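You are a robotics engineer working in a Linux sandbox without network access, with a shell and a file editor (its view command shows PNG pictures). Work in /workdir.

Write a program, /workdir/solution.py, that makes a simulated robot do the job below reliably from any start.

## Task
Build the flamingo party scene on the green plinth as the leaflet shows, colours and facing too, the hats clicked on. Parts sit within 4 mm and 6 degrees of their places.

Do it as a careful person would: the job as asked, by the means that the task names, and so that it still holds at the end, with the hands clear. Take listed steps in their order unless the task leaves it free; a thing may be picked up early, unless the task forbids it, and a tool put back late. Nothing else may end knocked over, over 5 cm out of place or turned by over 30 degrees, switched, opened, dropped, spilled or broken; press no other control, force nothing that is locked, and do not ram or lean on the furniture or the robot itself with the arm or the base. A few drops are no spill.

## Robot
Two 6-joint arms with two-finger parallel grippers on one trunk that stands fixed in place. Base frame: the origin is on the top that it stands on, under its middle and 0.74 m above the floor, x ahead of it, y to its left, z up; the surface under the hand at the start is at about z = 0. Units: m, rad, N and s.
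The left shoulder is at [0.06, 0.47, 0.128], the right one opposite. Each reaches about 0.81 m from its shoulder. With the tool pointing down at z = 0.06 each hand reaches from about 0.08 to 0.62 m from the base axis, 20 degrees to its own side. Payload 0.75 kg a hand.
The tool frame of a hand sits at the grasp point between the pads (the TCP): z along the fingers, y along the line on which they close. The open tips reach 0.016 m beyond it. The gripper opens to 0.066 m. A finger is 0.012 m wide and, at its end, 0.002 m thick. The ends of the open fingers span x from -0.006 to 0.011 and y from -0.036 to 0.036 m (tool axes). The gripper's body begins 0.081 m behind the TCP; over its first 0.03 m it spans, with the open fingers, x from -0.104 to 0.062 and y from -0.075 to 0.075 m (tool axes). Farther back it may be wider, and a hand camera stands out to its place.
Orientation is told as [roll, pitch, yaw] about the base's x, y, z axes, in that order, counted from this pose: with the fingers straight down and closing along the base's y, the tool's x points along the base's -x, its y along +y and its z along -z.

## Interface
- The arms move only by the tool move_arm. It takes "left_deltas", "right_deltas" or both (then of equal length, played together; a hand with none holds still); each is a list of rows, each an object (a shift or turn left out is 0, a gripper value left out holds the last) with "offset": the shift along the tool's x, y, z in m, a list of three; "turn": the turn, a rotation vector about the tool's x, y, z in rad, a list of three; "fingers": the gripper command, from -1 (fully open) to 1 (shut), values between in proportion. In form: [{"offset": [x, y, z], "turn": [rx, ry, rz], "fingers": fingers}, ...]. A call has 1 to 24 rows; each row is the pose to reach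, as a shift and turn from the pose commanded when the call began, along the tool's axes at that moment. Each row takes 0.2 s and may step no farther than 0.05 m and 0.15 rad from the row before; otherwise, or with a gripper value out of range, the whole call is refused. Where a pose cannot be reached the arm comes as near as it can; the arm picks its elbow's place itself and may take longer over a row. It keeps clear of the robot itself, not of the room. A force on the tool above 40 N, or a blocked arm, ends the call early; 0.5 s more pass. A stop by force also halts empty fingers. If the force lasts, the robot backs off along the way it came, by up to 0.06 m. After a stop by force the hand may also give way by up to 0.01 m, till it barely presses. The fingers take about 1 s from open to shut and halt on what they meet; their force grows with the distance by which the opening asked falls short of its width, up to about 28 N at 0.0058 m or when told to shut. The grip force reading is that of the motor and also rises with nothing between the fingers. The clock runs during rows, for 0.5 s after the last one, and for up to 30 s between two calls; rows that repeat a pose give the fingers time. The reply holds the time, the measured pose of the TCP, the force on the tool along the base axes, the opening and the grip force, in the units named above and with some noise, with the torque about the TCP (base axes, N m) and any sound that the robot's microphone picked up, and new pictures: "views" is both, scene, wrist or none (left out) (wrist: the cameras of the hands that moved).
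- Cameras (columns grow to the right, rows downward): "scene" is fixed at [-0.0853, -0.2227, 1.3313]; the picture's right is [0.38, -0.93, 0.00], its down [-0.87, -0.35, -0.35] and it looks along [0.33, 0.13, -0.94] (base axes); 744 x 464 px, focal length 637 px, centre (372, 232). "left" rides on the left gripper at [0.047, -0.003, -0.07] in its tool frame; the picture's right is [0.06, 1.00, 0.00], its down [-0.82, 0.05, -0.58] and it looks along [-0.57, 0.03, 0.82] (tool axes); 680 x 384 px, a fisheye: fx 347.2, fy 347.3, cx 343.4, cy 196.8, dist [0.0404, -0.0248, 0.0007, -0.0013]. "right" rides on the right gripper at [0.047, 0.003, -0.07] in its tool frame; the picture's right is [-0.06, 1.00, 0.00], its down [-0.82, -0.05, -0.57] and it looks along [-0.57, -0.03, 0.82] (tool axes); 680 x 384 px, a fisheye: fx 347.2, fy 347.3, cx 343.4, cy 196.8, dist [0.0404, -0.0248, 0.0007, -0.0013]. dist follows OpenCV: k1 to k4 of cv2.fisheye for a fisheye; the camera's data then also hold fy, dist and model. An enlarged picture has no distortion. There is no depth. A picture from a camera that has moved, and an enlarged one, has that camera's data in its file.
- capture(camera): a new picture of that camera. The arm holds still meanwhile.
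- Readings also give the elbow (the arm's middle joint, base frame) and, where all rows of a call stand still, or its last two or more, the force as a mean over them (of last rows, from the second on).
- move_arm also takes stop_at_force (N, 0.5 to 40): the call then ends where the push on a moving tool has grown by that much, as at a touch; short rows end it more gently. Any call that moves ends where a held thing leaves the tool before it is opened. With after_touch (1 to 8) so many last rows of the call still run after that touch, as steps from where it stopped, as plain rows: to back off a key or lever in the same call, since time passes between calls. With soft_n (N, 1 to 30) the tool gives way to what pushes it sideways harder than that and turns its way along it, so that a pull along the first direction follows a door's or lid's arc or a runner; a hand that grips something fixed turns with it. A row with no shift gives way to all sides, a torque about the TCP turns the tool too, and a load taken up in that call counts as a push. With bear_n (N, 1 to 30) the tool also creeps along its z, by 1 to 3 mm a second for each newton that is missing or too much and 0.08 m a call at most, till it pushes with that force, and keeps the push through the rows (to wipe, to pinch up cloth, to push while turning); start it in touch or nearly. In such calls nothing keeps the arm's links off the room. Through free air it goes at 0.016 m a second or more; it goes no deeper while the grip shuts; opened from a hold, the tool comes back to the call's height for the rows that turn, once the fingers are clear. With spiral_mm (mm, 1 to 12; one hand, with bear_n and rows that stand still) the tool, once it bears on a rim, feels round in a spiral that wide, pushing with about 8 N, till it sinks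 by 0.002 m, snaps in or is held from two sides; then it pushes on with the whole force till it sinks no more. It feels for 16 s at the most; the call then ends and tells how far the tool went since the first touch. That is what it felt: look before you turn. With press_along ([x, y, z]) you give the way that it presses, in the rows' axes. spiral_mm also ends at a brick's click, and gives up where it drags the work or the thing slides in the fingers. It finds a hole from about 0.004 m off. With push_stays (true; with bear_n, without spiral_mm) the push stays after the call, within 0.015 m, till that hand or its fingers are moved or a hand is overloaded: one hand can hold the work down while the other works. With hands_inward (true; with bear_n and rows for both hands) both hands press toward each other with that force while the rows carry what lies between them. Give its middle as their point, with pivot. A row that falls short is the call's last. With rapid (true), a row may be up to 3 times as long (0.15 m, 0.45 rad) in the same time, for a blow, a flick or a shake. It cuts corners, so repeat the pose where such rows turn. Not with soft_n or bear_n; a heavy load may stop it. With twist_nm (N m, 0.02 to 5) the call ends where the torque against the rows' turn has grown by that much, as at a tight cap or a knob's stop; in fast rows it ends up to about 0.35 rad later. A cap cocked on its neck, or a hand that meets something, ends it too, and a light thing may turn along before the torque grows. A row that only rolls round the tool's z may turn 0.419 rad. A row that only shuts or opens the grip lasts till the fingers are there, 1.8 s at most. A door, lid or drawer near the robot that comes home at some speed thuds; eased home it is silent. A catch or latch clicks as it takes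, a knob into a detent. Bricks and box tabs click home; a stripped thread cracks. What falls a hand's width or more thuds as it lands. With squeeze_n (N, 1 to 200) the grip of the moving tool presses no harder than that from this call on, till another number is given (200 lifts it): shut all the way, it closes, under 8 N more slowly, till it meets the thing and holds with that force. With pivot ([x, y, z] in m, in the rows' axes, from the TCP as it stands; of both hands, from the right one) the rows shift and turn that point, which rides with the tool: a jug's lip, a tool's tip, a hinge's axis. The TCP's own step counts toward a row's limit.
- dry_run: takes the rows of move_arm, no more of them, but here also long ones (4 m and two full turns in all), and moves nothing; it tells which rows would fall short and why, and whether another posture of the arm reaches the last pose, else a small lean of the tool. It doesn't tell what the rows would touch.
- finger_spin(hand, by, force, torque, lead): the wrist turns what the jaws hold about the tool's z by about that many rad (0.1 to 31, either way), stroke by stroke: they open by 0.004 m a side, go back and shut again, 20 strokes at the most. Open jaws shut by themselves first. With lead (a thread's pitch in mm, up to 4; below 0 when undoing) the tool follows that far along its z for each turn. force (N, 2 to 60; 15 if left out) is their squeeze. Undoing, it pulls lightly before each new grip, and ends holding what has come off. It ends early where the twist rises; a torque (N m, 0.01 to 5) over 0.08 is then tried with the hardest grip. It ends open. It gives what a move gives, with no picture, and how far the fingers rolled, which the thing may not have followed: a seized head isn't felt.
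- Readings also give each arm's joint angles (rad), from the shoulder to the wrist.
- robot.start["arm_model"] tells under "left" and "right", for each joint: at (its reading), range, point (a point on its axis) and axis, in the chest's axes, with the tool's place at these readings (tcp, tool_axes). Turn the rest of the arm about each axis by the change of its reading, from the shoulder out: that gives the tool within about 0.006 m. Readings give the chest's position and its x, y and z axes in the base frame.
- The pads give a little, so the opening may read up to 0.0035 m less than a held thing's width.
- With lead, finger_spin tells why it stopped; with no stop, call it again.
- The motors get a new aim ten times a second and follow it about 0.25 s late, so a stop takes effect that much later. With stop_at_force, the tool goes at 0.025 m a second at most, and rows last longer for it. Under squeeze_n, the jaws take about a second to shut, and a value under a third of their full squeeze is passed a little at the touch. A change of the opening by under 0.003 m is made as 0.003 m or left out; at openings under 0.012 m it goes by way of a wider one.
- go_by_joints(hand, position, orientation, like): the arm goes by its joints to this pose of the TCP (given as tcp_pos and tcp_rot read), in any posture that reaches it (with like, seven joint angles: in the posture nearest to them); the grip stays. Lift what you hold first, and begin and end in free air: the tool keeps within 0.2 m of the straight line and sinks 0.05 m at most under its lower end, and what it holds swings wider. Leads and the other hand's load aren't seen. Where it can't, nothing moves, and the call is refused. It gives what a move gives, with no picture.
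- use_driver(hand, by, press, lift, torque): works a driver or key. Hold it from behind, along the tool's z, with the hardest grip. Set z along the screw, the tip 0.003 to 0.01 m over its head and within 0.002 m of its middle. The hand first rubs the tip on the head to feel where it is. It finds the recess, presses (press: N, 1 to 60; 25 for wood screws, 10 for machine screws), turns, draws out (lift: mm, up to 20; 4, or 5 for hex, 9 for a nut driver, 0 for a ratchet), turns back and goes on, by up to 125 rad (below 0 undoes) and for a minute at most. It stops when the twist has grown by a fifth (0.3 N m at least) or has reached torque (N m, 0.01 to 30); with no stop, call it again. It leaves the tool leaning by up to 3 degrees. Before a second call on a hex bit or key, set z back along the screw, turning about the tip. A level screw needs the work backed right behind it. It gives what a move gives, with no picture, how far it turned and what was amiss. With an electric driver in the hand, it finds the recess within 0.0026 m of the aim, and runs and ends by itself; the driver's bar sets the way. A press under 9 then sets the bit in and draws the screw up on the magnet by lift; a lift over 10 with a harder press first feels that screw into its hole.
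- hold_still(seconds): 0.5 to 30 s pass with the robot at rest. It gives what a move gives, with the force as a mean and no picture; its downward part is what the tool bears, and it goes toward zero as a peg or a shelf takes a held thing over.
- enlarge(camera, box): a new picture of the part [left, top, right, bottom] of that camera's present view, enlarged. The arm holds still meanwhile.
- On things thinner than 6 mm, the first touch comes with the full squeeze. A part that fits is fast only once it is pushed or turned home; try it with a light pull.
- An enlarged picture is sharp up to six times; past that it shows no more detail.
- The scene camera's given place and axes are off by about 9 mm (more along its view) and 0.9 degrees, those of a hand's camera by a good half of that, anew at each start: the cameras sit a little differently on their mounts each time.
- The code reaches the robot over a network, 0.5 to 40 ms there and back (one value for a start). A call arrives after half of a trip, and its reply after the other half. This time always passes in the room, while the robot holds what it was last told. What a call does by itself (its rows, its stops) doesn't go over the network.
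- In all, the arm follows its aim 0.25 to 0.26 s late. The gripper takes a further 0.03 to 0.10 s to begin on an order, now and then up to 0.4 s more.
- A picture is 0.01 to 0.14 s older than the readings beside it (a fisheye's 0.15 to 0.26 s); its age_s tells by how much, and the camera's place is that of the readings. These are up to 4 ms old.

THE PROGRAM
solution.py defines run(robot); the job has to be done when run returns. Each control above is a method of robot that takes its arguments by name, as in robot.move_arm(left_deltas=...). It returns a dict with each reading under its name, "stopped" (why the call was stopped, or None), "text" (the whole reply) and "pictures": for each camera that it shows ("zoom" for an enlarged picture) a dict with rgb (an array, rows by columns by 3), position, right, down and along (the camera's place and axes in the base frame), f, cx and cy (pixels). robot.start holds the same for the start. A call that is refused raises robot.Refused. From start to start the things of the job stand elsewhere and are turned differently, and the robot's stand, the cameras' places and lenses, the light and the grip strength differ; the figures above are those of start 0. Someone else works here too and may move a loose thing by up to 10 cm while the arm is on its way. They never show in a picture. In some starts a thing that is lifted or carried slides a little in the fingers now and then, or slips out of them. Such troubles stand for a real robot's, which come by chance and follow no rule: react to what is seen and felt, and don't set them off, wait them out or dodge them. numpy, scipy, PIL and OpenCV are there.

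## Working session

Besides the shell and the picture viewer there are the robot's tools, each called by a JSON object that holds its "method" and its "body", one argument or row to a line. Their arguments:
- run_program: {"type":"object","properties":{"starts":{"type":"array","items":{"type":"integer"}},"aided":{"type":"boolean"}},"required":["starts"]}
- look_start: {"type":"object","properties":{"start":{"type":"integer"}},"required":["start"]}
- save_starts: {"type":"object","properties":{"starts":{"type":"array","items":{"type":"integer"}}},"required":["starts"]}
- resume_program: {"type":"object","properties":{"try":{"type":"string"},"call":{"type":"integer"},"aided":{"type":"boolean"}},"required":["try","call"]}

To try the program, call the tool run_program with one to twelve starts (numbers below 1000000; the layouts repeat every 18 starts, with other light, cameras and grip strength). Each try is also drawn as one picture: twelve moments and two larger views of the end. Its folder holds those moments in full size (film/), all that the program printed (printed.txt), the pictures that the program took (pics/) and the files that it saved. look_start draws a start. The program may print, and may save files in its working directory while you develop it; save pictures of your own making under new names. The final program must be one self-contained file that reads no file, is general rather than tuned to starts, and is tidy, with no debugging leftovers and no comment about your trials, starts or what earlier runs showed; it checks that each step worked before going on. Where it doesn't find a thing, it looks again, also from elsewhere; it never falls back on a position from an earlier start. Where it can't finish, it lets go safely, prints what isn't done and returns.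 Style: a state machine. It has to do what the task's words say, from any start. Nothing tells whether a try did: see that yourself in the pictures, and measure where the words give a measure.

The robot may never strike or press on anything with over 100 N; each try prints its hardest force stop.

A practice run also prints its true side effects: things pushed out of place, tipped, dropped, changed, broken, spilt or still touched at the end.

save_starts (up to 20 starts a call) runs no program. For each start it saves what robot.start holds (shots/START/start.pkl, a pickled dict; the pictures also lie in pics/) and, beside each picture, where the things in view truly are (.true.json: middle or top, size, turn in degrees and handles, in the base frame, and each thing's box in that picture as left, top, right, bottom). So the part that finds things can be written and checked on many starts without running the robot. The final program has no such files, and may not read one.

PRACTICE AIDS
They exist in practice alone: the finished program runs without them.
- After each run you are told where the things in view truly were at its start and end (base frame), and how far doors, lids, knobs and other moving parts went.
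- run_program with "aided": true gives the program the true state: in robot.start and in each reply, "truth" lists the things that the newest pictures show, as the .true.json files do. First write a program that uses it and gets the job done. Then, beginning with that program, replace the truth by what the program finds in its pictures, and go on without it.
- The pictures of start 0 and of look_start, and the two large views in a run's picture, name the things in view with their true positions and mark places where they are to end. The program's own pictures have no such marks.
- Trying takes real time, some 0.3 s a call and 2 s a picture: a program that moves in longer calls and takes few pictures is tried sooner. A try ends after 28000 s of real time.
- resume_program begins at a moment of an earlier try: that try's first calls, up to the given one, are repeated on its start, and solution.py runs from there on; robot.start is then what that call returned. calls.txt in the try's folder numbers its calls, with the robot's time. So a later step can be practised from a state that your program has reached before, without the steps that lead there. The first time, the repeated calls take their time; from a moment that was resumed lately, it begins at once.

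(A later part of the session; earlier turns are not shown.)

```bash
cd /workdir && cat src/k_job.py && cat exp/full.py && cat rec.py
```

```text
# -------------------------------------------------------- the state machine

# The first look round, for the left hand (mirrored for the right): the point of the table looked at,
# azimuth and elevation of the line of sight, its length, and the camera's roll.
SURVEY = [(0.31, 0.0, -75, 50, 0.30, 0), (0.31, 0.0, -50, 70, 0.3, -70), (0.31, 0.0, -30, 65, 0.30, 0),
          (0.31, 0.0, -50, 70, 0.3, 60), (0.31, 0.0, -5, 55, 0.28, 0), (0.42, 0.1, -10, 70, 0.3, 0),
          (0.42, 0.2, 0, 50, 0.33, 0), (0.42, 0.33, 25, 60, 0.3, 0), (0.42, 0.36, -30, 75, 0.3, 0),
          (0.42, 0.2, -40, 70, 0.3, 0), (0.2, 0.12, -60, 75, 0.33, 0), (0.17, 0.1, -120, 65, 0.33, 0),
          (0.15, 0.22, -115, 75, 0.33, 0), (0.2, 0.33, -90, 70, 0.33, 0), (0.22, 0.4, -40, 85, 0.33, 0),
          (0.26, 0.46, 15, 70, 0.33, 0)]


# Where a lost part is looked for.
SEARCH = np.c_[(*combinations((0.13, 0.29, 0.45), (-0.36, -0.18, 0, 0.18, 0.34)), np.full(15, 0.02))]
PATIENCE = 8    # setbacks with one part before it is left undone


def cube(middle, half):
    return middle + half * np.r_[np.eye(3), -np.eye(3)]


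class Job:
    """Each state is a method that does its step, checks it, and returns the next state."""

    def __init__(self, robot):
        self.arms = [Arm(robot, side) for side in SHOULDERS]
        self.arms[0].other, self.arms[1].other = self.arms[::-1]
        self.scene = self.part = self.grip = None
        self.place = None       # where the part is to be put down, if not in its seat
        self.holding = False
        self.views = []

    # ---- helpers

    def free_hand(self, arm):
        return Hand(arm, self.scene.obstacles(), arm.opening)

    def loaded_hand(self):
        return self.grip.hand(self.scene.obstacles(self.part), self.part.shape)

    def park(self, arm):
        if np.abs(arm.q - rest_joints(arm)).max() > 0.1:
            self.free_hand(arm).go(rest_joints(arm))
        if arm.opening < OPEN - 3 * MM:
            arm.grip(OPEN)

    def nearest_arm(self, point):
        return min(self.arms, key=lambda arm: norm(SHOULDERS[arm.side] - point))

    def look_at(self, arm, sights, screens, elevations, distances, frame_points=None):
        """Views of the sights from two sides, enlarged to the frame's points if there are any."""
        views = []
        for q in viewpoints(arm, self.scene.obstacles(), sights, screens, elevations, distances):
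            self.free_hand(arm).go(q, hold=3)
            views.append(arm.look() if frame_points is None else arm.zoom(frame_points))
        return views

    def check_hold(self):
        """Follows the held part with the hand, and makes sure that it is still there."""
        self.part.T = self.grip.arm.tool @ inv(self.grip.G)
        if not 0.3 * self.grip.width < self.grip.arm.opening < self.grip.opening - 2 * MM:
            self.holding = False
            raise Setback(f"the {self.part} is not in the hand")

    def withdraw(self, hand, rise=0.0):
        arm = hand.arm
        way = hand.way_out(arm.tool, rise)
        if way is None:
            way = arm.joints_for(shifted(arm.tool, np.outer(np.arange(0, 0.041, 0.008), Z)))
            way = way[joint_room(way) > -0.05]
        arm.follow(way, pace=0.5)

    def let_go(self):
        arm = self.grip.arm
        arm.follow(arm.q)
        arm.grip(self.grip.opening)
        self.holding = False
        self.withdraw(self.grip.hand(self.scene.obstacles()))

    def hover_over(self, T, height):
        """Carries the part to that height over the pose."""
        hand = self.loaded_hand()
        way = hand.way_out(shifted(T @ self.grip.G, height * Z), 8 * MM)
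        if way is None:
            raise Setback(f"there is no room to bring the {self.part} down")
        if norm(to_twist(inv(hand.arm.tool_at(way[0])) @ hand.arm.tool) / np.repeat([0.025, 0.25], 3)) < 1:
            hand.arm.follow(way[1], way[0], hold=2)
        else:
            hand.go(way[-1], way[::-1], hold=2)
        self.check_hold()

    def seated_pose(self):
        """The seated pose that suits the part as it lies in the hand."""
        return self.grip.best_of(seated_poses(self.scene.goal(self.part), self.part.shape),
                                 self.scene.obstacles(self.part))

    def sits_well(self, part, views):
        """Whether the views show the part in its seat."""
        goal = self.scene.goal(part)
        fit = fit_outline(part, part.T, views, self.scene.obstacles(part), (5, 3, 1.5, 1), (3 * MM, 0.04))
        off = apply(fit.T, part.shape.height / 2 * Z) - apply(goal, part.shape.height / 2 * Z)
        log("sits", str(part), float(fit.support), 1000 * off[0], float(np.degrees(np.arccos(fit.T[2, 2]))))
        if fit.support > 0.3:
            part.T = fit.T
        return fit.support > 0.3 and abs(off[0, 2]) < 3 * MM and norm(off) < 7 * MM

    # ---- states

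    def survey(self):
        views = []
        self.arms[0].follow(rest_joints(self.arms[0]))
        for arm in self.arms[::-1]:
            mirror = np.sign(SHOULDERS[arm.side][1])
            for x, y, azimuth, elevation, distance, roll in SURVEY:
                target = np.array([x, y * mirror if y else -0.04, 0.02])
                arm.follow(arm.sighting(target, mirror * azimuth * DEG, elevation * DEG, distance, mirror * roll * DEG),
                           hold=2)
                views.append(arm.look())
            arm.follow(rest_joints(arm))
        self.scene = Scene(calibrate(self.arms, views), views)
        self.scene.find(self.scene.parts, views)
        self.scene.find_studs(views)
        return self.choose

    def choose(self):
        """Takes up the next part in the leaflet's order; parts with no known place are looked for first."""
        waiting = [part for part in self.scene.parts if not part.seated and part.setbacks < PATIENCE
                   and (part.bearer is None or part.bearer.setbacks < PATIENCE)]
        missing = [part for part in waiting if part.T is None]
        self.part, self.grip, self.place = (missing + waiting + [None])[0], None, None
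        return self.search if missing else self.locate if waiting else self.inspect

    def search(self):
        part, scene = self.part, self.scene
        first = scene.plinth[:3, 3] if part.lost_at is None else part.lost_at * [1, 1, 0] + 0.02 * Z
        views = []
        for target in [first, *sorted(SEARCH, key=lambda target: norm(target - first))]:
            arm = self.nearest_arm(target)
            self.park(arm.other)
            try:
                views += self.look_at(arm, cube(target + 0.02 * Z, 0.02), scene.obstacles(), (65, 50, 80), (0.22, 0.28, 0.34))
            except Setback:
                continue
            scene.find([p for p in scene.parts if p.T is None], views[-6:])
            if part.T is not None:
                return self.choose
        part.setbacks += PATIENCE // 3
        raise Setback(f"the {part} was not found")

    def locate(self):
        part, scene = self.part, self.scene
        for arm in self.arms:
            self.park(arm)
        grip = direct_grip(scene, part, self.arms, scene.obstacles(part))
        sights = apply(part.T, part.shape.mark_points * [0, 1, 1])
        extent = norm(part.shape.corners - part.shape.heart, axis=1).max() + 0.012
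        self.views = self.look_at(grip.arm if grip else self.nearest_arm(part.heart), sights, scene.obstacles(part),
                                  (50, 35, 65, 80), max(0.17, 2.3 * extent) + np.array([0, 0.05, 0.11]),
                                  cube(part.heart, extent))
        scene.find([part], self.views)
        if part.T is None:
            raise Setback(f"the {part} is not where it was")
        return self.plan

    def plan(self):
        part, scene = self.part, self.scene
        obstacles = scene.obstacles(part)
        self.grip = direct_grip(scene, part, self.arms, obstacles)
        if self.grip is None:
            self.grip, self.place = indirect_grip(scene, part, self.arms, obstacles) or (None, None)
        if self.grip is None:
            raise Setback(f"there is no way to take hold of the {part}")
        log("grip", self.grip.arm.side, 1000 * apply(self.grip.G, [0.0025, 0, 0.016])[0], self.grip.G[:3, 2], 1000 * self.grip.opening, float(self.grip.cost), self.place is not None)
        return self.approach

    def approach(self):
        """Brings the hand before the part and lets its own camera see that the part is still there."""
        part, scene, grip = self.part, self.scene, self.grip
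        self.park(grip.arm.other)
        hand = grip.hand(scene.obstacles())
        way = hand.way_out(scene.grounded(part) @ grip.G)
        if way is None:
            raise Setback(f"there is no room to reach the {part}")
        grip.arm.grip(grip.opening)
        hand.go(way[-1], hold=3)
        view = grip.arm.zoom(np.r_[apply(part.T, part.shape.corners), cube(part.heart, 0.02)])
        view.play = 0.3 * MM
        self.views.append(view)
        alone = fit_outline(part, part.T, [view], scene.obstacles(part), (4, 2.5, 1.5), (2 * MM, 0.02))
        fit = fit_outline(part, alone.T, self.views, scene.obstacles(part), (3, 2, 1))
        log("approach", float(alone.support), float(fit.support), 1000 * (apply(fit.T, part.shape.heart)[0] - part.heart))
        if alone.support < 0.15:
            raise Setback(f"the {part} is no longer where it was")
        lift = scene.grounded(part)[:3, 3] - part.T[:3, 3]
        part.T = scene.tidied(part.shape, fit.T) if part.shape.turns else shifted(part.T, apply(fit.T, part.shape.heart)[0] - part.heart)
        self.way = grip.arm.joints_for(shifted(grip.arm.tool_at(way), (part.T @ grip.G - grip.arm.tool_at(way[0]))[:3, 3]))
        return self.grasp

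    def grasp(self):
        part, grip, arm = self.part, self.grip, self.grip.arm
        arm.follow(self.way[::-1], pace=0.4, hold=2)
        log("grasp error", 1000 * to_twist(inv(part.T @ grip.G) @ arm.tool))
        arm.grip(0)
        log("width", arm.opening, arm.reply[arm.side + "_grasp_force"])
        grip.G = inv(part.T) @ arm.tool
        grip.G = grip.G @ pose(inv(grip.G)[1, 3] * 0 * Y)
        self.holding = True
        self.check_hold()
        self.withdraw(self.loaded_hand(), LIFT)
        self.check_hold()
        return self.carry if self.place is None else self.put_down

    def put_down(self):
        self.hover_over(self.place, 10 * MM)
        arm = self.grip.arm
        arm.follow(arm.joints_for(shifted(self.place @ self.grip.G, 1 * MM * Z)), pace=0.1, hold=2)
        self.check_hold()
        self.let_go()
        return self.choose

    def carry(self):
        self.hover_over(self.seated_pose(), self.part.shape.depth + 12 * MM)
        return self.measure

    def measure(self):
        """The other hand looks how the part lies in the fingers, and where its seat is."""
        part, scene, grip = self.part, self.scene, self.grip
        mouth = scene.mouth(part)[:3, 3]
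        sights = np.r_[[mouth + 1 * MM * Z], apply(part.T, np.outer((0, 0.15, 0.3), part.shape.height * Z))]
        shown = np.r_[apply(part.T, part.shape.corners), cube(mouth, 0.03)]
        self.views = self.look_at(grip.arm.other, sights, scene.obstacles(part), (30, 20, 40, 52),
                                  (0.16, 0.2, 0.26, 0.33), shown)
        self.check_hold()
        before = scene.plinth
        if part.bearer:
            fit = fit_outline(part.bearer, part.bearer.T, self.views, scene.obstacles(part.bearer), (5, 3, 1.5, 0.7))
            log("bearer", float(fit.support), 1000 * to_twist(inv(part.bearer.T) @ fit.T), 1000 * fit.shifts.ravel())
            part.bearer.T = fit.T
            for view, shift in zip(self.views, fit.shifts):
                view.T, view.play = shifted(view.T, -shift), 0.15 * MM
        elif scene.register(self.views) < 2:
            raise Setback("the plinth is not where it was")
        fit = fit_outline(part, part.T, self.views, scene.obstacles(part), (7, 5, 3, 1.5, 0.7))
        change = to_twist(inv(part.T) @ fit.T)
        log("in hand", 1000 * change, float(fit.support), 1000 * np.sqrt(np.diag(fit.doubt)), "plinth", 1000 * to_twist(inv(before) @ scene.plinth)[[0, 1, 5]])
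        if fit.support < 0.3:
            raise Setback(f"the {part} could not be made out in the hand")
        part.T, grip.G = fit.T, inv(fit.T) @ grip.arm.tool
        return self.carry if norm(change[3:5]) > 0.07 or norm(change[:3]) > 7 * MM else self.insert

    def insert(self):
        part, depth = self.part, self.part.shape.depth
        poses = seated_poses(self.scene.mouth(part), part.shape)
        mouth = poses[(poses[:, :3, 0] @ part.T[:3, 0]).argmax()]
        if part.shape.turns == 0:
            mouth = pose(mouth[:3, 3], frame(mouth[:3, 2], part.T[:3, 0]))
        landing = Landing(self.grip, part.shape, mouth)
        if not any(landing.touch_down() for _ in range(4)):
            raise Setback(f"the {part} did not find its way in")
        if part.bearer:
            for extra in range(0, 25, 3):
                landing.push(depth + extra * MM)
                if "click" in self.grip.arm.reply["text"]:
                    break
        elif landing.push(depth / 2 + 1 * MM) < depth / 2 - 2 * MM or landing.push(depth + 2 * MM) < depth - 2.5 * MM:
            raise Setback(f"the {part} stuck on its way in")
        self.check_hold()
        return self.release

    def release(self):
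        self.part.seated = True
        self.let_go()
        self.views = [self.grip.arm.other.zoom(np.r_[apply(self.part.T, self.part.shape.corners), cube(self.scene.mouth(self.part)[:3, 3], 0.03)])]
        self.scene.register(self.views)
        if not self.sits_well(self.part, self.views):
            self.part.seated = False
            raise Setback(f"the {self.part} does not sit in its seat")
        return self.choose

    def recover(self):
        """After a setback: goes on with a part that is still held, else lets go and starts afresh."""
        if self.holding:
            self.check_hold()
            if self.part.setbacks >= PATIENCE:
                self.place = min(easiest_places(self.scene, self.part, self.grip), key=lambda found: found[0])[1]
            self.withdraw(self.loaded_hand(), LIFT)
            return self.carry if self.place is None else self.put_down
        if self.grip:
            self.let_go()
        return self.choose

    def inspect(self):
        for arm in self.arms:
            self.park(arm)
        return None


RESUME=None
def main(robot):
    if RESUME: job,name=restore(RESUME,robot);state=getattr(job,name);[a.read(robot.start) for a in job.arms]
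    else: job=Job(robot);state=job.survey
    total=0
    while state:
        try: state=step(job,state,robot)
        except Setback as s:
            log('!! SETBACK',s);total+=1
            if job.scene is None or total>25: break
            job.part.setbacks+=1 if state.__name__=='measure' or not job.holding else 1;state=job.recover
            if job.part.setbacks>=3: job.part.setbacks=max(job.part.setbacks,PATIENCE)
            if job.part.setbacks>PATIENCE+3: break
    if job.scene: save((job,'choose',CALLS[0]),'s%04d_end.pkl'%CALLS[0]);print('undone',[str(p) for p in job.scene.parts if not p.seated],'setbacks',total)
import pickle, time, traceback, copy, os
LOG=[];CALLS=[0]
def pack(o):
    o=dict(o)
    if 'pictures' in o: o['pictures']={c:{**p,'rgb':np.zeros(0)} for c,p in o['pictures'].items()}
    return o
class Rec:
    def __init__(s,r): s.r=r; s.start=r.start; s.Refused=r.Refused; s.tag=''
    def __getattr__(s,n):
        def f(**kw):
            CALLS[0]+=1
            o=getattr(s.r,n)(**kw); LOG.append((n,kw,pack(o),s.tag)); s.t=o.get('t',s.__dict__.get('t',0)); return o
        return f
def log(*a): print(*[round(x,3) if isinstance(x,float) else x for x in a],file=open('dev.txt','a'))
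class Pk(pickle.Pickler):
    def persistent_id(s,o):
        if isinstance(o,Rec): return ('robot',)
        if isinstance(o,type) and globals().get(o.__name__) is o and o.__module__==Rec.__module__: return ('class',o.__name__)
    def reducer_override(s,o):
        if type(o).__module__==Rec.__module__ and not isinstance(o,type):
            d=dict(o.__dict__)
            if isinstance(o,View):
                d['lens']={**d['lens'],'rgb':cv2.imencode('.jpg',np.ascontiguousarray(d['lens']['rgb'],'u1'),[1,97])[1]};del d['rgb'],d['paints']
            if isinstance(o,Arm): d['reply']=pack(d['reply']);d['lens']={**d['lens'],'rgb':np.zeros(d['lens']['rgb'].shape[:2]+(0,))}
            return object.__new__,(type(o),),d
        return NotImplemented
def save(o,f):
    with open(f,'wb') as h: Pk(h).dump(o)
def restore(f,robot):
    class U(pickle.Unpickler):
        def persistent_load(s,p): return robot if p[0]=='robot' else globals()[p[1]]
    job,name,calls=U(open(f,'rb')).load()
    for v in job.views: v.lens['rgb']=cv2.imdecode(v.lens['rgb'],1);v.develop()
    for p,n in zip(job.scene.parts,kit()): p.shape,p.seat=n.shape,n.seat
    CALLS[0]=calls
    return job,name
def step(job,state,robot):
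    """runs one state, logging and saving"""
    robot.tag=state.__name__;t=time.process_time()
    if job.scene is not None: save((job,state.__name__,CALLS[0]),'s%04d_%s.pkl'%(CALLS[0],state.__name__))
    log('==',CALLS[0],state.__name__,job.part,'t=%.0f cpu=%.0f'%(robot.__dict__.get('t',0),t))
    return state()
def run(robot):
    np.set_printoptions(precision=2,suppress=True,linewidth=200)
    try: main(Rec(robot))
    except Exception: log(traceback.format_exc()); print(traceback.format_exc()[-600:])
    finally: pickle.dump(LOG,open('log.pkl','wb'))
```

```bash
cd /workdir && cat src/a_geometry.py src/b_kinematics.py src/c_camera.py src/d_arm.py
```

```text
import functools
import itertools
from dataclasses import dataclass

import cv2
import numpy as np
from scipy import ndimage
from scipy.linalg import block_diag
from scipy.optimize import least_squares
from scipy.sparse.csgraph import dijkstra
from scipy.spatial.transform import Rotation

MM = 1e-3
DEG = np.pi / 180
X, Y, Z = np.eye(3)
inv = np.linalg.inv
norm = np.linalg.norm


class Setback(Exception):
    """A step did not work out; the message says why."""


# ---------------------------------------------------------------- geometry
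# A pose is a 4x4 matrix. Most helpers also take stacks of poses or points.

def pose(position=(0, 0, 0), axes=np.eye(3)):
    position, axes = np.asarray(position, float), np.asarray(axes, float)
    T = np.zeros(np.broadcast_shapes(position.shape[:-1], axes.shape[:-2]) + (4, 4))
    T[..., :3, :3], T[..., :3, 3], T[..., 3, 3] = axes, position, 1
    return T


def turn(axis, angle):
    """The pose turned by angle about axis 0, 1 or 2."""
    T = pose(np.zeros(np.shape(angle) + (3,)))
    i, j = (axis + 1) % 3, (axis + 2) % 3
    T[..., i, i] = T[..., j, j] = np.cos(angle)
    T[..., j, i], T[..., i, j] = np.sin(angle), -np.sin(angle)
    return T


def from_twist(twist):
    """The pose given by a shift and a rotation vector."""
    return pose(twist[..., :3], Rotation.from_rotvec(twist[..., 3:]).as_matrix())


def to_twist(T):
    return np.concatenate([T[..., :3, 3], Rotation.from_matrix(T[..., :3, :3]).as_rotvec()], -1)


def apply(T, points):
    return np.atleast_2d(points) @ np.swapaxes(T[..., :3, :3], -1, -2) + T[..., None, :3, 3]


def shifted(T, shift):
    return pose(shift) @ T


def unit(v):
    return v / (norm(v, axis=-1, keepdims=True) + 1e-12)


def frame(z, x_hint=X):
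    """Axes with the given z, and with x as near to the hint as can be."""
    z = unit(np.asarray(z, float))
    y = unit(np.cross(z, np.asarray(x_hint) + [1e-7, 2e-7, 3e-7]))
    return np.stack([np.cross(y, z), y, z], -1)


def heading(azimuth, elevation=0.0):
    azimuth, elevation = np.broadcast_arrays(azimuth, elevation)
    return np.stack([np.cos(elevation) * np.cos(azimuth),
                     np.cos(elevation) * np.sin(azimuth), np.sin(elevation)], -1)


def off_line(points, a, b):
    """How far the points are from the straight stretch between a and b."""
    along = np.sum((points - a) * (b - a), -1, keepdims=True) / np.sum((b - a) ** 2, -1, keepdims=True)
    return norm(points - a - along.clip(0, 1) * (b - a), axis=-1)


def combinations(*choices):
    """Every combination of the choices, as one flat array for each of them."""
    return [a.ravel() for a in np.meshgrid(*choices, indexing="ij")]


# An obstacle is a rounded box, kept as one row: centre, axes, half sizes, radius.

def box(T, half, radius=0.0):
    return np.r_[T[:3, 3], T[:3, :3].ravel(), half, radius][None]


def capsule(a, b, radius):
    a, b = np.asarray(a, float), np.asarray(b, float)
    return box(pose((a + b) / 2, frame(b - a + 1e-6 * Z)), (0, 0, norm(b - a) / 2), radius)


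def moved(T, boxes):
    axes = T[:3, :3] @ boxes[:, 3:12].reshape(-1, 3, 3)
    return np.c_[apply(T, boxes[:, :3]), axes.reshape(-1, 9), boxes[:, 12:]]


def near(boxes, points, margin):
    """The obstacles that may come within the margin of the points."""
    extent = (np.abs(boxes[:, 3:12].reshape(-1, 3, 3)) @ boxes[:, 12:15, None])[..., 0] + boxes[:, 15:] + margin
    return boxes[((boxes[:, :3] + extent > points.min(0)) & (boxes[:, :3] - extent < points.max(0))).all(1)]


def gaps(boxes, centres, radii=0.0, horizon=0.03):
    """Free distance around each ball, up to the horizon; below 0 inside an obstacle."""
    flat = centres.reshape(-1, 3).astype("f4")
    radii = np.broadcast_to(radii, centres.shape[:-1]).ravel().astype("f4")
    free = np.full(len(flat), horizon, "f4")
    reach = radii + horizon
    for row in near(boxes, flat, reach.max()).astype("f4") if len(flat) else ():
        local = np.abs(row[3:12].reshape(3, 3).T @ (flat - row[:3]).T) - row[12:15, None]
        depth = local.max(0)
        close = np.flatnonzero(depth < reach + row[15])
        if len(close):
            distance = norm(np.maximum(local[:, close], 0), axis=0) + np.minimum(depth[close], 0)
            free[close] = np.minimum(free[close], distance - row[15] - radii[close])
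    return free.reshape(centres.shape[:-1])


def hidden(boxes, eyes, points):
    """Whether an obstacle stands between each eye and its point."""
    eyes, points = np.broadcast_arrays(eyes, points)
    start, end = eyes.reshape(-1, 3), points.reshape(-1, 3)
    blocked = np.zeros(len(start), bool)
    if len(start):
        boxes = near(boxes, np.r_[start, end], 0.0)
        axes, outer = boxes[:, 3:12].reshape(-1, 3, 3), (boxes[:, 12:15] + boxes[:, 15:])[:, None]
        a, d = (start - boxes[:, None, :3]) @ axes, (end - start) @ axes + 1e-12
        middle, spread = -a / d, outer / np.abs(d)
        enter, leave = (middle - spread).max(2).clip(0), (middle + spread).min(2).clip(None, 1)
        b, r = np.nonzero(enter < leave)
        t = np.linspace(enter[b, r], leave[b, r], 7)[1:-1, :, None]
        outside = norm(np.maximum(np.abs(a[b, r] + t * d[b, r]) - boxes[b, 12:15], 0), axis=-1)
        blocked[r[outside.min(0) <= boxes[b, 15]]] = True
    return blocked.reshape(points.shape[:-1])


# -------------------------------------------------------------- kinematics
# Joints: waist, shoulder, elbow, forearm roll, wrist pitch, wrist roll.

SHOULDERS = {"left": np.array([0.06, 0.47, 0.128]), "right": np.array([0.06, -0.47, 0.128])}
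UPPER_ARM, UPPER_BEND = np.hypot(0.3, 0.05955), np.arctan2(0.05955, 0.3)
FOREARM, HAND = 0.3, 0.1997
JOINTS_LOW = np.array([-2.9, -1.7, 0.45, -2.95, 0.25, -2.95])
JOINTS_HIGH = np.array([2.9, 1.16, 3.0, 2.95, 2.13, 2.95])
FINGERS_DOWN = np.diag([-1.0, 1.0, -1.0])
OPEN = 0.066


def forward(side, q):
    """Elbow point, wrist point and tool pose for the joint angles."""
    q = np.moveaxis(np.asarray(q), -1, 0)
    waist = pose(SHOULDERS[side]) @ turn(2, q[0])
    elbow = waist @ turn(1, q[1] + UPPER_BEND) @ pose(UPPER_ARM * Z)
    wrist = elbow @ turn(1, q[2] - UPPER_BEND) @ pose(FOREARM * Z)
    tool = wrist @ turn(2, q[3]) @ turn(1, q[4]) @ turn(2, q[5]) @ pose(HAND * Z)
    return elbow[..., :3, 3], wrist[..., :3, 3], tool


def inverse(side, T):
    """Joint angles for the tool pose; out of reach, the elbow comes out beyond its limits."""
    w = T[..., :3, 3] - HAND * T[..., :3, 2] - SHOULDERS[side]
    waist = np.arctan2(w[..., 1], w[..., 0])
    cosine = (np.sum(w * w, -1) - UPPER_ARM ** 2 - FOREARM ** 2) / (2 * UPPER_ARM * FOREARM)
    bend = np.arccos(np.clip(cosine, -1, 1))
    lean = (np.arctan2(np.hypot(w[..., 0], w[..., 1]), w[..., 2])
            - np.arctan2(FOREARM * np.sin(bend), UPPER_ARM + FOREARM * np.cos(bend)))
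    M = turn(1, -lean - bend) @ turn(2, -waist) @ T
    return np.stack([waist, lean - UPPER_BEND, bend + UPPER_BEND,
                     np.arctan2(M[..., 1, 2], M[..., 0, 2]), np.arccos(np.clip(M[..., 2, 2], -1, 1)),
                     np.arctan2(M[..., 2, 1], -M[..., 2, 0])], -1)


def joint_room(q):
    """How far the nearest joint limit is."""
    return np.minimum(q - JOINTS_LOW, JOINTS_HIGH - q).min(-1)


def friction_lag(side, q, way):
    """How far a joint's aim lies beyond it after a move forward (way 1) or back (-1); 0 gives the middle."""
    reach = norm(forward(side, q)[2][..., :2, 3] - SHOULDERS[side][:2], axis=-1)
    forth = np.array([3.0, -2.5, 0.0, 3.0, 3.5, 3.5]) * MM
    back = -np.array([3.0, 10.0, 13.0, 3.0, 3.3, 3.2]) * MM - np.multiply.outer(reach, [0, 0.04, 0, 0, 0, 0])
    return (forth + back) / 2 + way * (forth - back) / 2


def rates(function, q):
    """How the function's values change with each joint."""
    values = function(q + 1e-6 * np.eye(7, 6, -1))
    return (values[1:] - values[0]).T / 1e-6


def read_joints(reply, side):
    """The joint angles, sharpened by the TCP's position, which is read more finely."""
    q = np.delete(reply[side + "_joint angles"], 2) * ([-1, 1, 1, -1, 1, -1] if side == "left" else 1)
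    miss = reply[side + "_tcp_pos"] - forward(side, q)[2][:3, 3]
    return q + np.linalg.pinv(rates(lambda angles: forward(side, angles)[2][:, :3, 3], q), 0.02) @ miss


# One finger, slice by slice: distance behind the TCP, its two edges along x, thickness (mm).
FINGER = np.array([[-16, -2.5, 8.5, 2], [0, -12, 12, 8], [22, -26, 17, 16], [33, -34, 25, 20],
                   [46, -34, 25, 25], [78, -34, 24, 25]]) * MM
# The rest of the hand as boxes in the tool frame: centre, half sizes, rounding (mm).
HAND_BODY = np.array([[-7, 0, -92, 29, 76, 14, 0], [47, 0, -81, 8, 8, 8, 8],
                      [-84, 0, -117, 24, 20, 16, 8], [-35, 0, -125, 30, 20, 15, 0],
                      [0, 0, -170, 0, 0, 40, 42]]) * MM


def finger_slice(behind):
    return [np.interp(behind, FINGER[:, 0], FINGER[:, k]) for k in (1, 2, 3)]


@functools.cache
def hand_balls(opening):
    """Balls (x, y, z, radius) in the tool frame that stand for the hand, with more to spare farther back."""
    balls = []
    for behind in np.array([-15, -12, -8, -3, 3, 10, 18, 27, 38, 52, 68]) * MM:
        low, high, thickness = finger_slice(behind)
        r = thickness / 2 + 0.025 * (behind + 0.015)
        for x, sign in itertools.product(np.linspace(low + thickness / 2, high - thickness / 2, 3), (-1, 1)):
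            balls.append((x, sign * (opening / 2 + r), -behind, r))
    body = [(x, y, -91, 21) for x in (-22, 10) for y in np.linspace(-62, 62, 7)]
    body += [(47, 0, -81, 23)] + [(x, y, z, 23) for x, z in ((-98, -110), (-72, -126), (-76, -112)) for y in (-14, 14)]
    body += [(-45, 0, -120, 32), (0, 0, -135, 46), (0, 0, -170, 48), (0, 0, -205, 48)]
    return np.r_[balls, np.array(body) * MM]


def finger_boxes(opening):
    """The fingers as obstacles, in the tool frame."""
    boxes, ends = [], np.array([-16, -8, 0, 10, 22, 46, 78]) * MM
    for (a, b), sign in itertools.product(zip(ends, ends[1:]), (-1, 1)):
        low, high, thickness = finger_slice(0.3 * a + 0.7 * b)
        centre = ((low + high) / 2, sign * (opening + thickness) / 2, -(a + b) / 2)
        boxes.append(box(pose(centre), ((high - low) / 2, thickness / 2, (b - a) / 2)))
    return np.vstack(boxes)


def hand_boxes(opening):
    return np.vstack([finger_boxes(opening)] + [box(pose(row[:3]), row[3:6], row[6]) for row in HAND_BODY])


# ----------------------------------------------------------------- cameras

def camera_pose(picture):
    u, _, v = np.linalg.svd(np.c_[picture["right"], picture["down"], picture["along"]])
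    return pose(picture["position"], u @ v)


def to_pixels(lens, points):
    """Pixels of points given in the camera's own frame."""
    if "dist" not in lens:
        return lens["f"] * points[..., :2] / np.maximum(points[..., 2:], 1e-3) + [lens["cx"], lens["cy"]]
    r = norm(points[..., :2], axis=-1) + 1e-12
    angle = np.arctan2(r, points[..., 2])
    bent = angle * np.polyval([*lens["dist"][::-1], 1], np.minimum(angle, 1.3) ** 2)
    return (bent / r)[..., None] * points[..., :2] * [lens["f"], lens["fy"]] + [lens["cx"], lens["cy"]]


def to_rays(lens, pixels):
    """Directions in the camera's own frame that the pixels look along."""
    d = (np.asarray(pixels, float) - [lens["cx"], lens["cy"]]) / [lens["f"], lens.get("fy", lens["f"])]
    if "dist" in lens:
        angle = bent = norm(d, axis=-1) + 1e-12
        for _ in range(5):
            angle = bent / np.polyval([*lens["dist"][::-1], 1], angle ** 2)
        d = d * (np.tan(angle) / bent)[..., None]
    return unit(np.concatenate([d, np.ones(d.shape[:-1] + (1,))], -1))


# Paints: range of hue (degrees), range of saturation, range of brightness.
PAINTS = {"yellow": (39, 68, 0.48, 1, 55, 999), "orange": (5, 35, 0.5, 1, 55, 999),
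          "pink": (312, 365, 0.3, 1, 55, 999), "purple": (248, 305, 0.27, 1, 40, 999),
          "teal": (150, 197, 0.36, 1, 35, 999), "blue": (200, 242, 0.4, 1, 45, 999),
          "green": (76, 138, 0.2, 1, 45, 999), "wood": (18, 48, 0.22, 0.5, 65, 999),
          "beige": (10, 52, 0.095, 0.3, 85, 999), "white": (5, 365, 0, 0.24, 105, 999),
          "dark": (5, 365, 0, 0.3, 0, 100)}


def paint_table():
    """For each colour a number with one bit for each of the paints that it may be."""
    colours = np.stack(combinations(*[np.arange(1.5, 256, 4)] * 3), -1).astype("f4")
    hue, saturation, brightness = cv2.cvtColor(colours[:, None], cv2.COLOR_RGB2HSV)[:, 0].T
    hue = np.where(hue < 5, hue + 360, hue)
    bits = np.zeros(len(hue), "u2")
    for i, (h0, h1, s0, s1, b0, b1) in enumerate(PAINTS.values()):
        bits[(hue >= h0) & (hue <= h1) & (saturation >= s0) & (saturation <= s1)
             & (brightness >= b0) & (brightness <= b1)] |= 1 << i
    return bits.reshape(64, 64, 64)


PAINT_TABLE = paint_table()


def paints_of(rgb):
    return PAINT_TABLE[tuple(np.moveaxis(rgb.astype("u1") // 4, -1, 0))]


def bit(paint):
    return 1 << list(PAINTS).index(paint)


def is_paint(rgb, paint):
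    return paints_of(rgb) & bit(paint) > 0


def white_balance(pictures):
    """Gains for red, green and blue that turn the bright, nearly grey things in the pictures grey."""
    rgb = np.reshape([picture[::4, ::4] for picture in pictures], (-1, 3)).astype("f4")
    brightest = rgb.max(1)
    rgb = rgb[(brightest > np.percentile(brightest, 70)) & (rgb.min(1) > 0.74 * brightest) & (brightest < 254)]
    return np.array([205, 204, 200]) / np.median(rgb, 0) if len(rgb) > 500 else np.ones(3)


class View:
    """A picture from a hand's camera. Its pose follows that arm's latest calibration."""

    def __init__(self, arm, picture):
        self.arm, self.lens = arm, picture
        self.size = np.array(np.shape(picture["rgb"])[1::-1])
        self.reading = inverse(arm.side, camera_pose(picture) @ inv(arm.given_mount))
        self.robot_boxes = arm.other.boxes()
        if arm.opening < OPEN - 3 * MM:
            self.robot_boxes = np.r_[self.robot_boxes, moved(arm.tool, finger_boxes(arm.opening))]
        self.play = 1 * MM      # how far things may lie from where this view shows them
        self.place()
        self.develop()

    def place(self):
        self.T = self.arm.tool_at(self.reading + self.arm.offsets) @ self.arm.mount

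    def develop(self):
        self.rgb = np.clip(self.lens["rgb"] * self.arm.gains.astype("f4"), 0, 255).astype("u1")
        self.paints = paints_of(cv2.blur(self.rgb, (3, 3)) if self.lens["f"] > 600 else self.rgb)

    @property
    def eye(self):
        return self.T[:3, 3]

    def project(self, points, T=None):
        T = self.T if T is None else T
        return to_pixels(self.lens, (points - T[:3, 3]) @ T[:3, :3])

    def rays(self, pixels):
        return to_rays(self.lens, pixels) @ self.T[:3, :3].T

    def at_height(self, pixels, z):
        rays = self.rays(pixels)
        return self.eye + rays * (z - self.eye[2]) / np.minimum(rays[..., 2:], -1e-3)

    def pixel_size(self, points):
        return norm(points - self.eye, axis=-1) / self.lens["f"]

    def inside(self, pixels, border=2):
        return ((pixels > border) & (pixels < self.size - 1 - border)).all(-1)

    def covers(self, points, T=None):
        """Whether the points are in the picture and not behind the hand's own open fingers."""
        T = self.T if T is None else T
        return self.inside(self.project(points, T)) & self.arm.in_sight((points - T[:3, 3]) @ T[:3, :3])

    def sees(self, points, obstacles):
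        return self.covers(points) & ~hidden(np.r_[obstacles, self.robot_boxes], self.eye, points)

    def lookup(self, points, image):
        """The image's values where the points show."""
        pixels = np.round(self.project(points)).astype(int).clip(0, self.size - 1)
        return image[pixels[..., 1], pixels[..., 0]]

    def sample(self, pixels):
        flat = pixels.reshape(-1, 2).astype("f4")
        rows = np.pad(flat, ((0, -len(flat) % 256 or 256), (0, 0))).reshape(-1, 256, 2)
        values = cv2.remap(self.rgb, rows, None, cv2.INTER_LINEAR, borderMode=cv2.BORDER_REPLICATE)
        return values.reshape(-1, 3)[:len(flat)].reshape(pixels.shape[:-1] + (3,)).astype("f4")


# -------------------------------------------------------------------- arms

class Arm:
    """One arm. Its joint angles q are the true ones: the readings plus calibrated offsets."""

    def __init__(self, robot, side):
        self.robot, self.side, self.other = robot, side, None
        self.lens = robot.start["pictures"][side]
        self.given_mount = inv(forward(side, read_joints(robot.start, side))[2]) @ camera_pose(self.lens)
        self.mount, self.offsets, self.base = self.given_mount, np.zeros(6), np.eye(4)
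        self.blind = np.zeros(self.lens["rgb"].shape[:2], "u1")
        self.gains = white_balance([self.lens["rgb"]])
        self.aim = None     # the commanded joint angles, while they are known
        self.read(robot.start)

    @property
    def q(self):
        return self.reading + self.offsets

    @property
    def tool(self):
        return self.tool_at(self.q)

    def tool_at(self, q):
        return self.base @ forward(self.side, q)[2]

    def joints_for(self, T):
        return inverse(self.side, inv(self.base) @ T)

    def read(self, reply):
        self.reading = read_joints(reply, self.side)
        self.opening = reply[self.side + "_grip_width"]
        self.reply = reply

    def call(self, control, **arguments):
        try:
            reply = getattr(self.robot, control)(**arguments)
        except self.robot.Refused as refusal:
            raise Setback(f"{control} was refused: {refusal}") from refusal
        self.read(reply)
        self.other.read(reply)
        return reply

    def anchor(self):
        """Rows count from the commanded pose; this call makes that pose a known one."""
        aim = self.reading + friction_lag(self.side, self.reading, 0)
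        T = forward(self.side, aim)[2]
        angles = Rotation.from_matrix(T[:3, :3] @ FINGERS_DOWN).as_euler("xyz")
        self.call("go_by_joints", hand=self.side, position=T[:3, 3].tolist(), orientation=angles.tolist(),
                  like=list(self.reply[self.side + "_joint angles"]))
        self.aim = aim

    def aim_for(self, q, way):
        return q - self.offsets + friction_lag(self.side, q, way)

    def steps(self, a, b, pace=1.0):
        """Aims from a to b, as far apart as rows may be."""
        for n in itertools.count(1):
            aims = np.linspace(a, b, n + 1)
            T = forward(self.side, aims)[2]
            shift, spin = norm(to_twist(inv(T[:-1]) @ T[1:]).reshape(-1, 2, 3), axis=2).max(0)
            if shift < 0.048 * pace and spin < 0.145 * pace:
                return list(aims[1:])

    def move(self, twists, **options):
        """One call of rows, given as twists from the commanded pose."""
        rows = [{"offset": t[:3].tolist(), "turn": t[3:].tolist()} for t in twists]
        return self.call("move_arm", **{self.side + "_deltas": rows}, **options)

    def send(self, aims, **options):
        """Plays the aims as rows. If the arm is stopped on the way, the commanded pose is lost."""
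        while len(aims):
            twists = to_twist(inv(forward(self.side, self.aim)[2]) @ forward(self.side, aims[:24])[2])
            count = np.argmax(np.r_[norm(twists[:, 3:], axis=1) > 2.4, True])
            self.aim = None
            reply = self.move(twists[:count], **options)
            if reply["stopped"] or "out of reach" in reply["text"]:
                raise Setback(f"the {self.side} arm was stopped: {reply['stopped'] or 'out of reach'}")
            self.aim, aims = aims[count - 1], aims[count:]

    def follow(self, *legs, pace=1.0, hold=1):
        """Moves through legs of joint angles, pausing after each so as not to cut the corner."""
        if self.aim is None:
            self.anchor()
        aims, start = [self.aim], self.q
        for leg in map(np.atleast_2d, legs):
            for q in leg:
                aims += self.steps(aims[-1], self.aim_for(q, np.clip((q - start) / 0.005, -1, 1)), pace)
            aims, start = aims + aims[-1:], leg[-1]
        self.send(aims[1:-1] + aims[-1:] * hold)

    def grip(self, opening):
        """Opens the fingers so wide; 0 shuts them with all their force."""
        row = {"fingers": float(np.clip(1 - 2 * opening / OPEN, -1, 1))}
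        self.call("move_arm", **{self.side + "_deltas": [row] * 2})

    def in_sight(self, points):
        """Whether points, given in the camera's frame, show beside the open fingers."""
        size = np.array(self.blind.shape[::-1])
        pixels = np.round(to_pixels(self.lens, points)).astype(int)
        within = pixels.clip(0, size - 1)
        return (pixels == within).all(-1) & (self.blind[within[..., 1], within[..., 0]] == 0)

    def look(self):
        return View(self, self.robot.capture(camera=self.side)["pictures"][self.side])

    def zoom(self, points):
        """An enlarged picture that holds the points."""
        pixels = to_pixels(self.lens, apply(inv(self.tool @ self.mount), points))
        size = np.array(self.lens["rgb"].shape[1::-1])
        half = np.clip(np.ptp(pixels, axis=0).max() / 2, 57, size[1] / 2)
        middle = np.clip((pixels.min(0) + pixels.max(0)) / 2, half, size - half)
        frame_box = [int(v) for v in np.r_[middle - half, middle + half]]
        return View(self, self.robot.enlarge(camera=self.side, box=frame_box)["pictures"]["zoom"])

    def sighting(self, target, azimuth, elevation, distance, roll=0.0, above=0.25):
        """Joint angles from which the camera sees the target, so far above the picture's middle."""
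        eye = pose(target - heading(azimuth, -elevation) * np.asarray(distance)[..., None])
        level = pose(axes=np.c_[Y, Z, X])
        camera = eye @ turn(2, azimuth) @ turn(1, elevation) @ level @ turn(2, roll) @ turn(0, -above)
        return self.joints_for(camera @ inv(self.mount))

    def boxes(self, q=None):
        """This arm as obstacles."""
        elbow, wrist, tool = forward(self.side, self.q if q is None else q)
        shoulder = SHOULDERS[self.side]
        return np.vstack([capsule(shoulder * [1, 1, 0], shoulder, 0.07), capsule(shoulder, elbow, 0.06),
                          capsule(elbow, wrist, 0.045), moved(self.base @ tool, hand_boxes(self.opening))])
```

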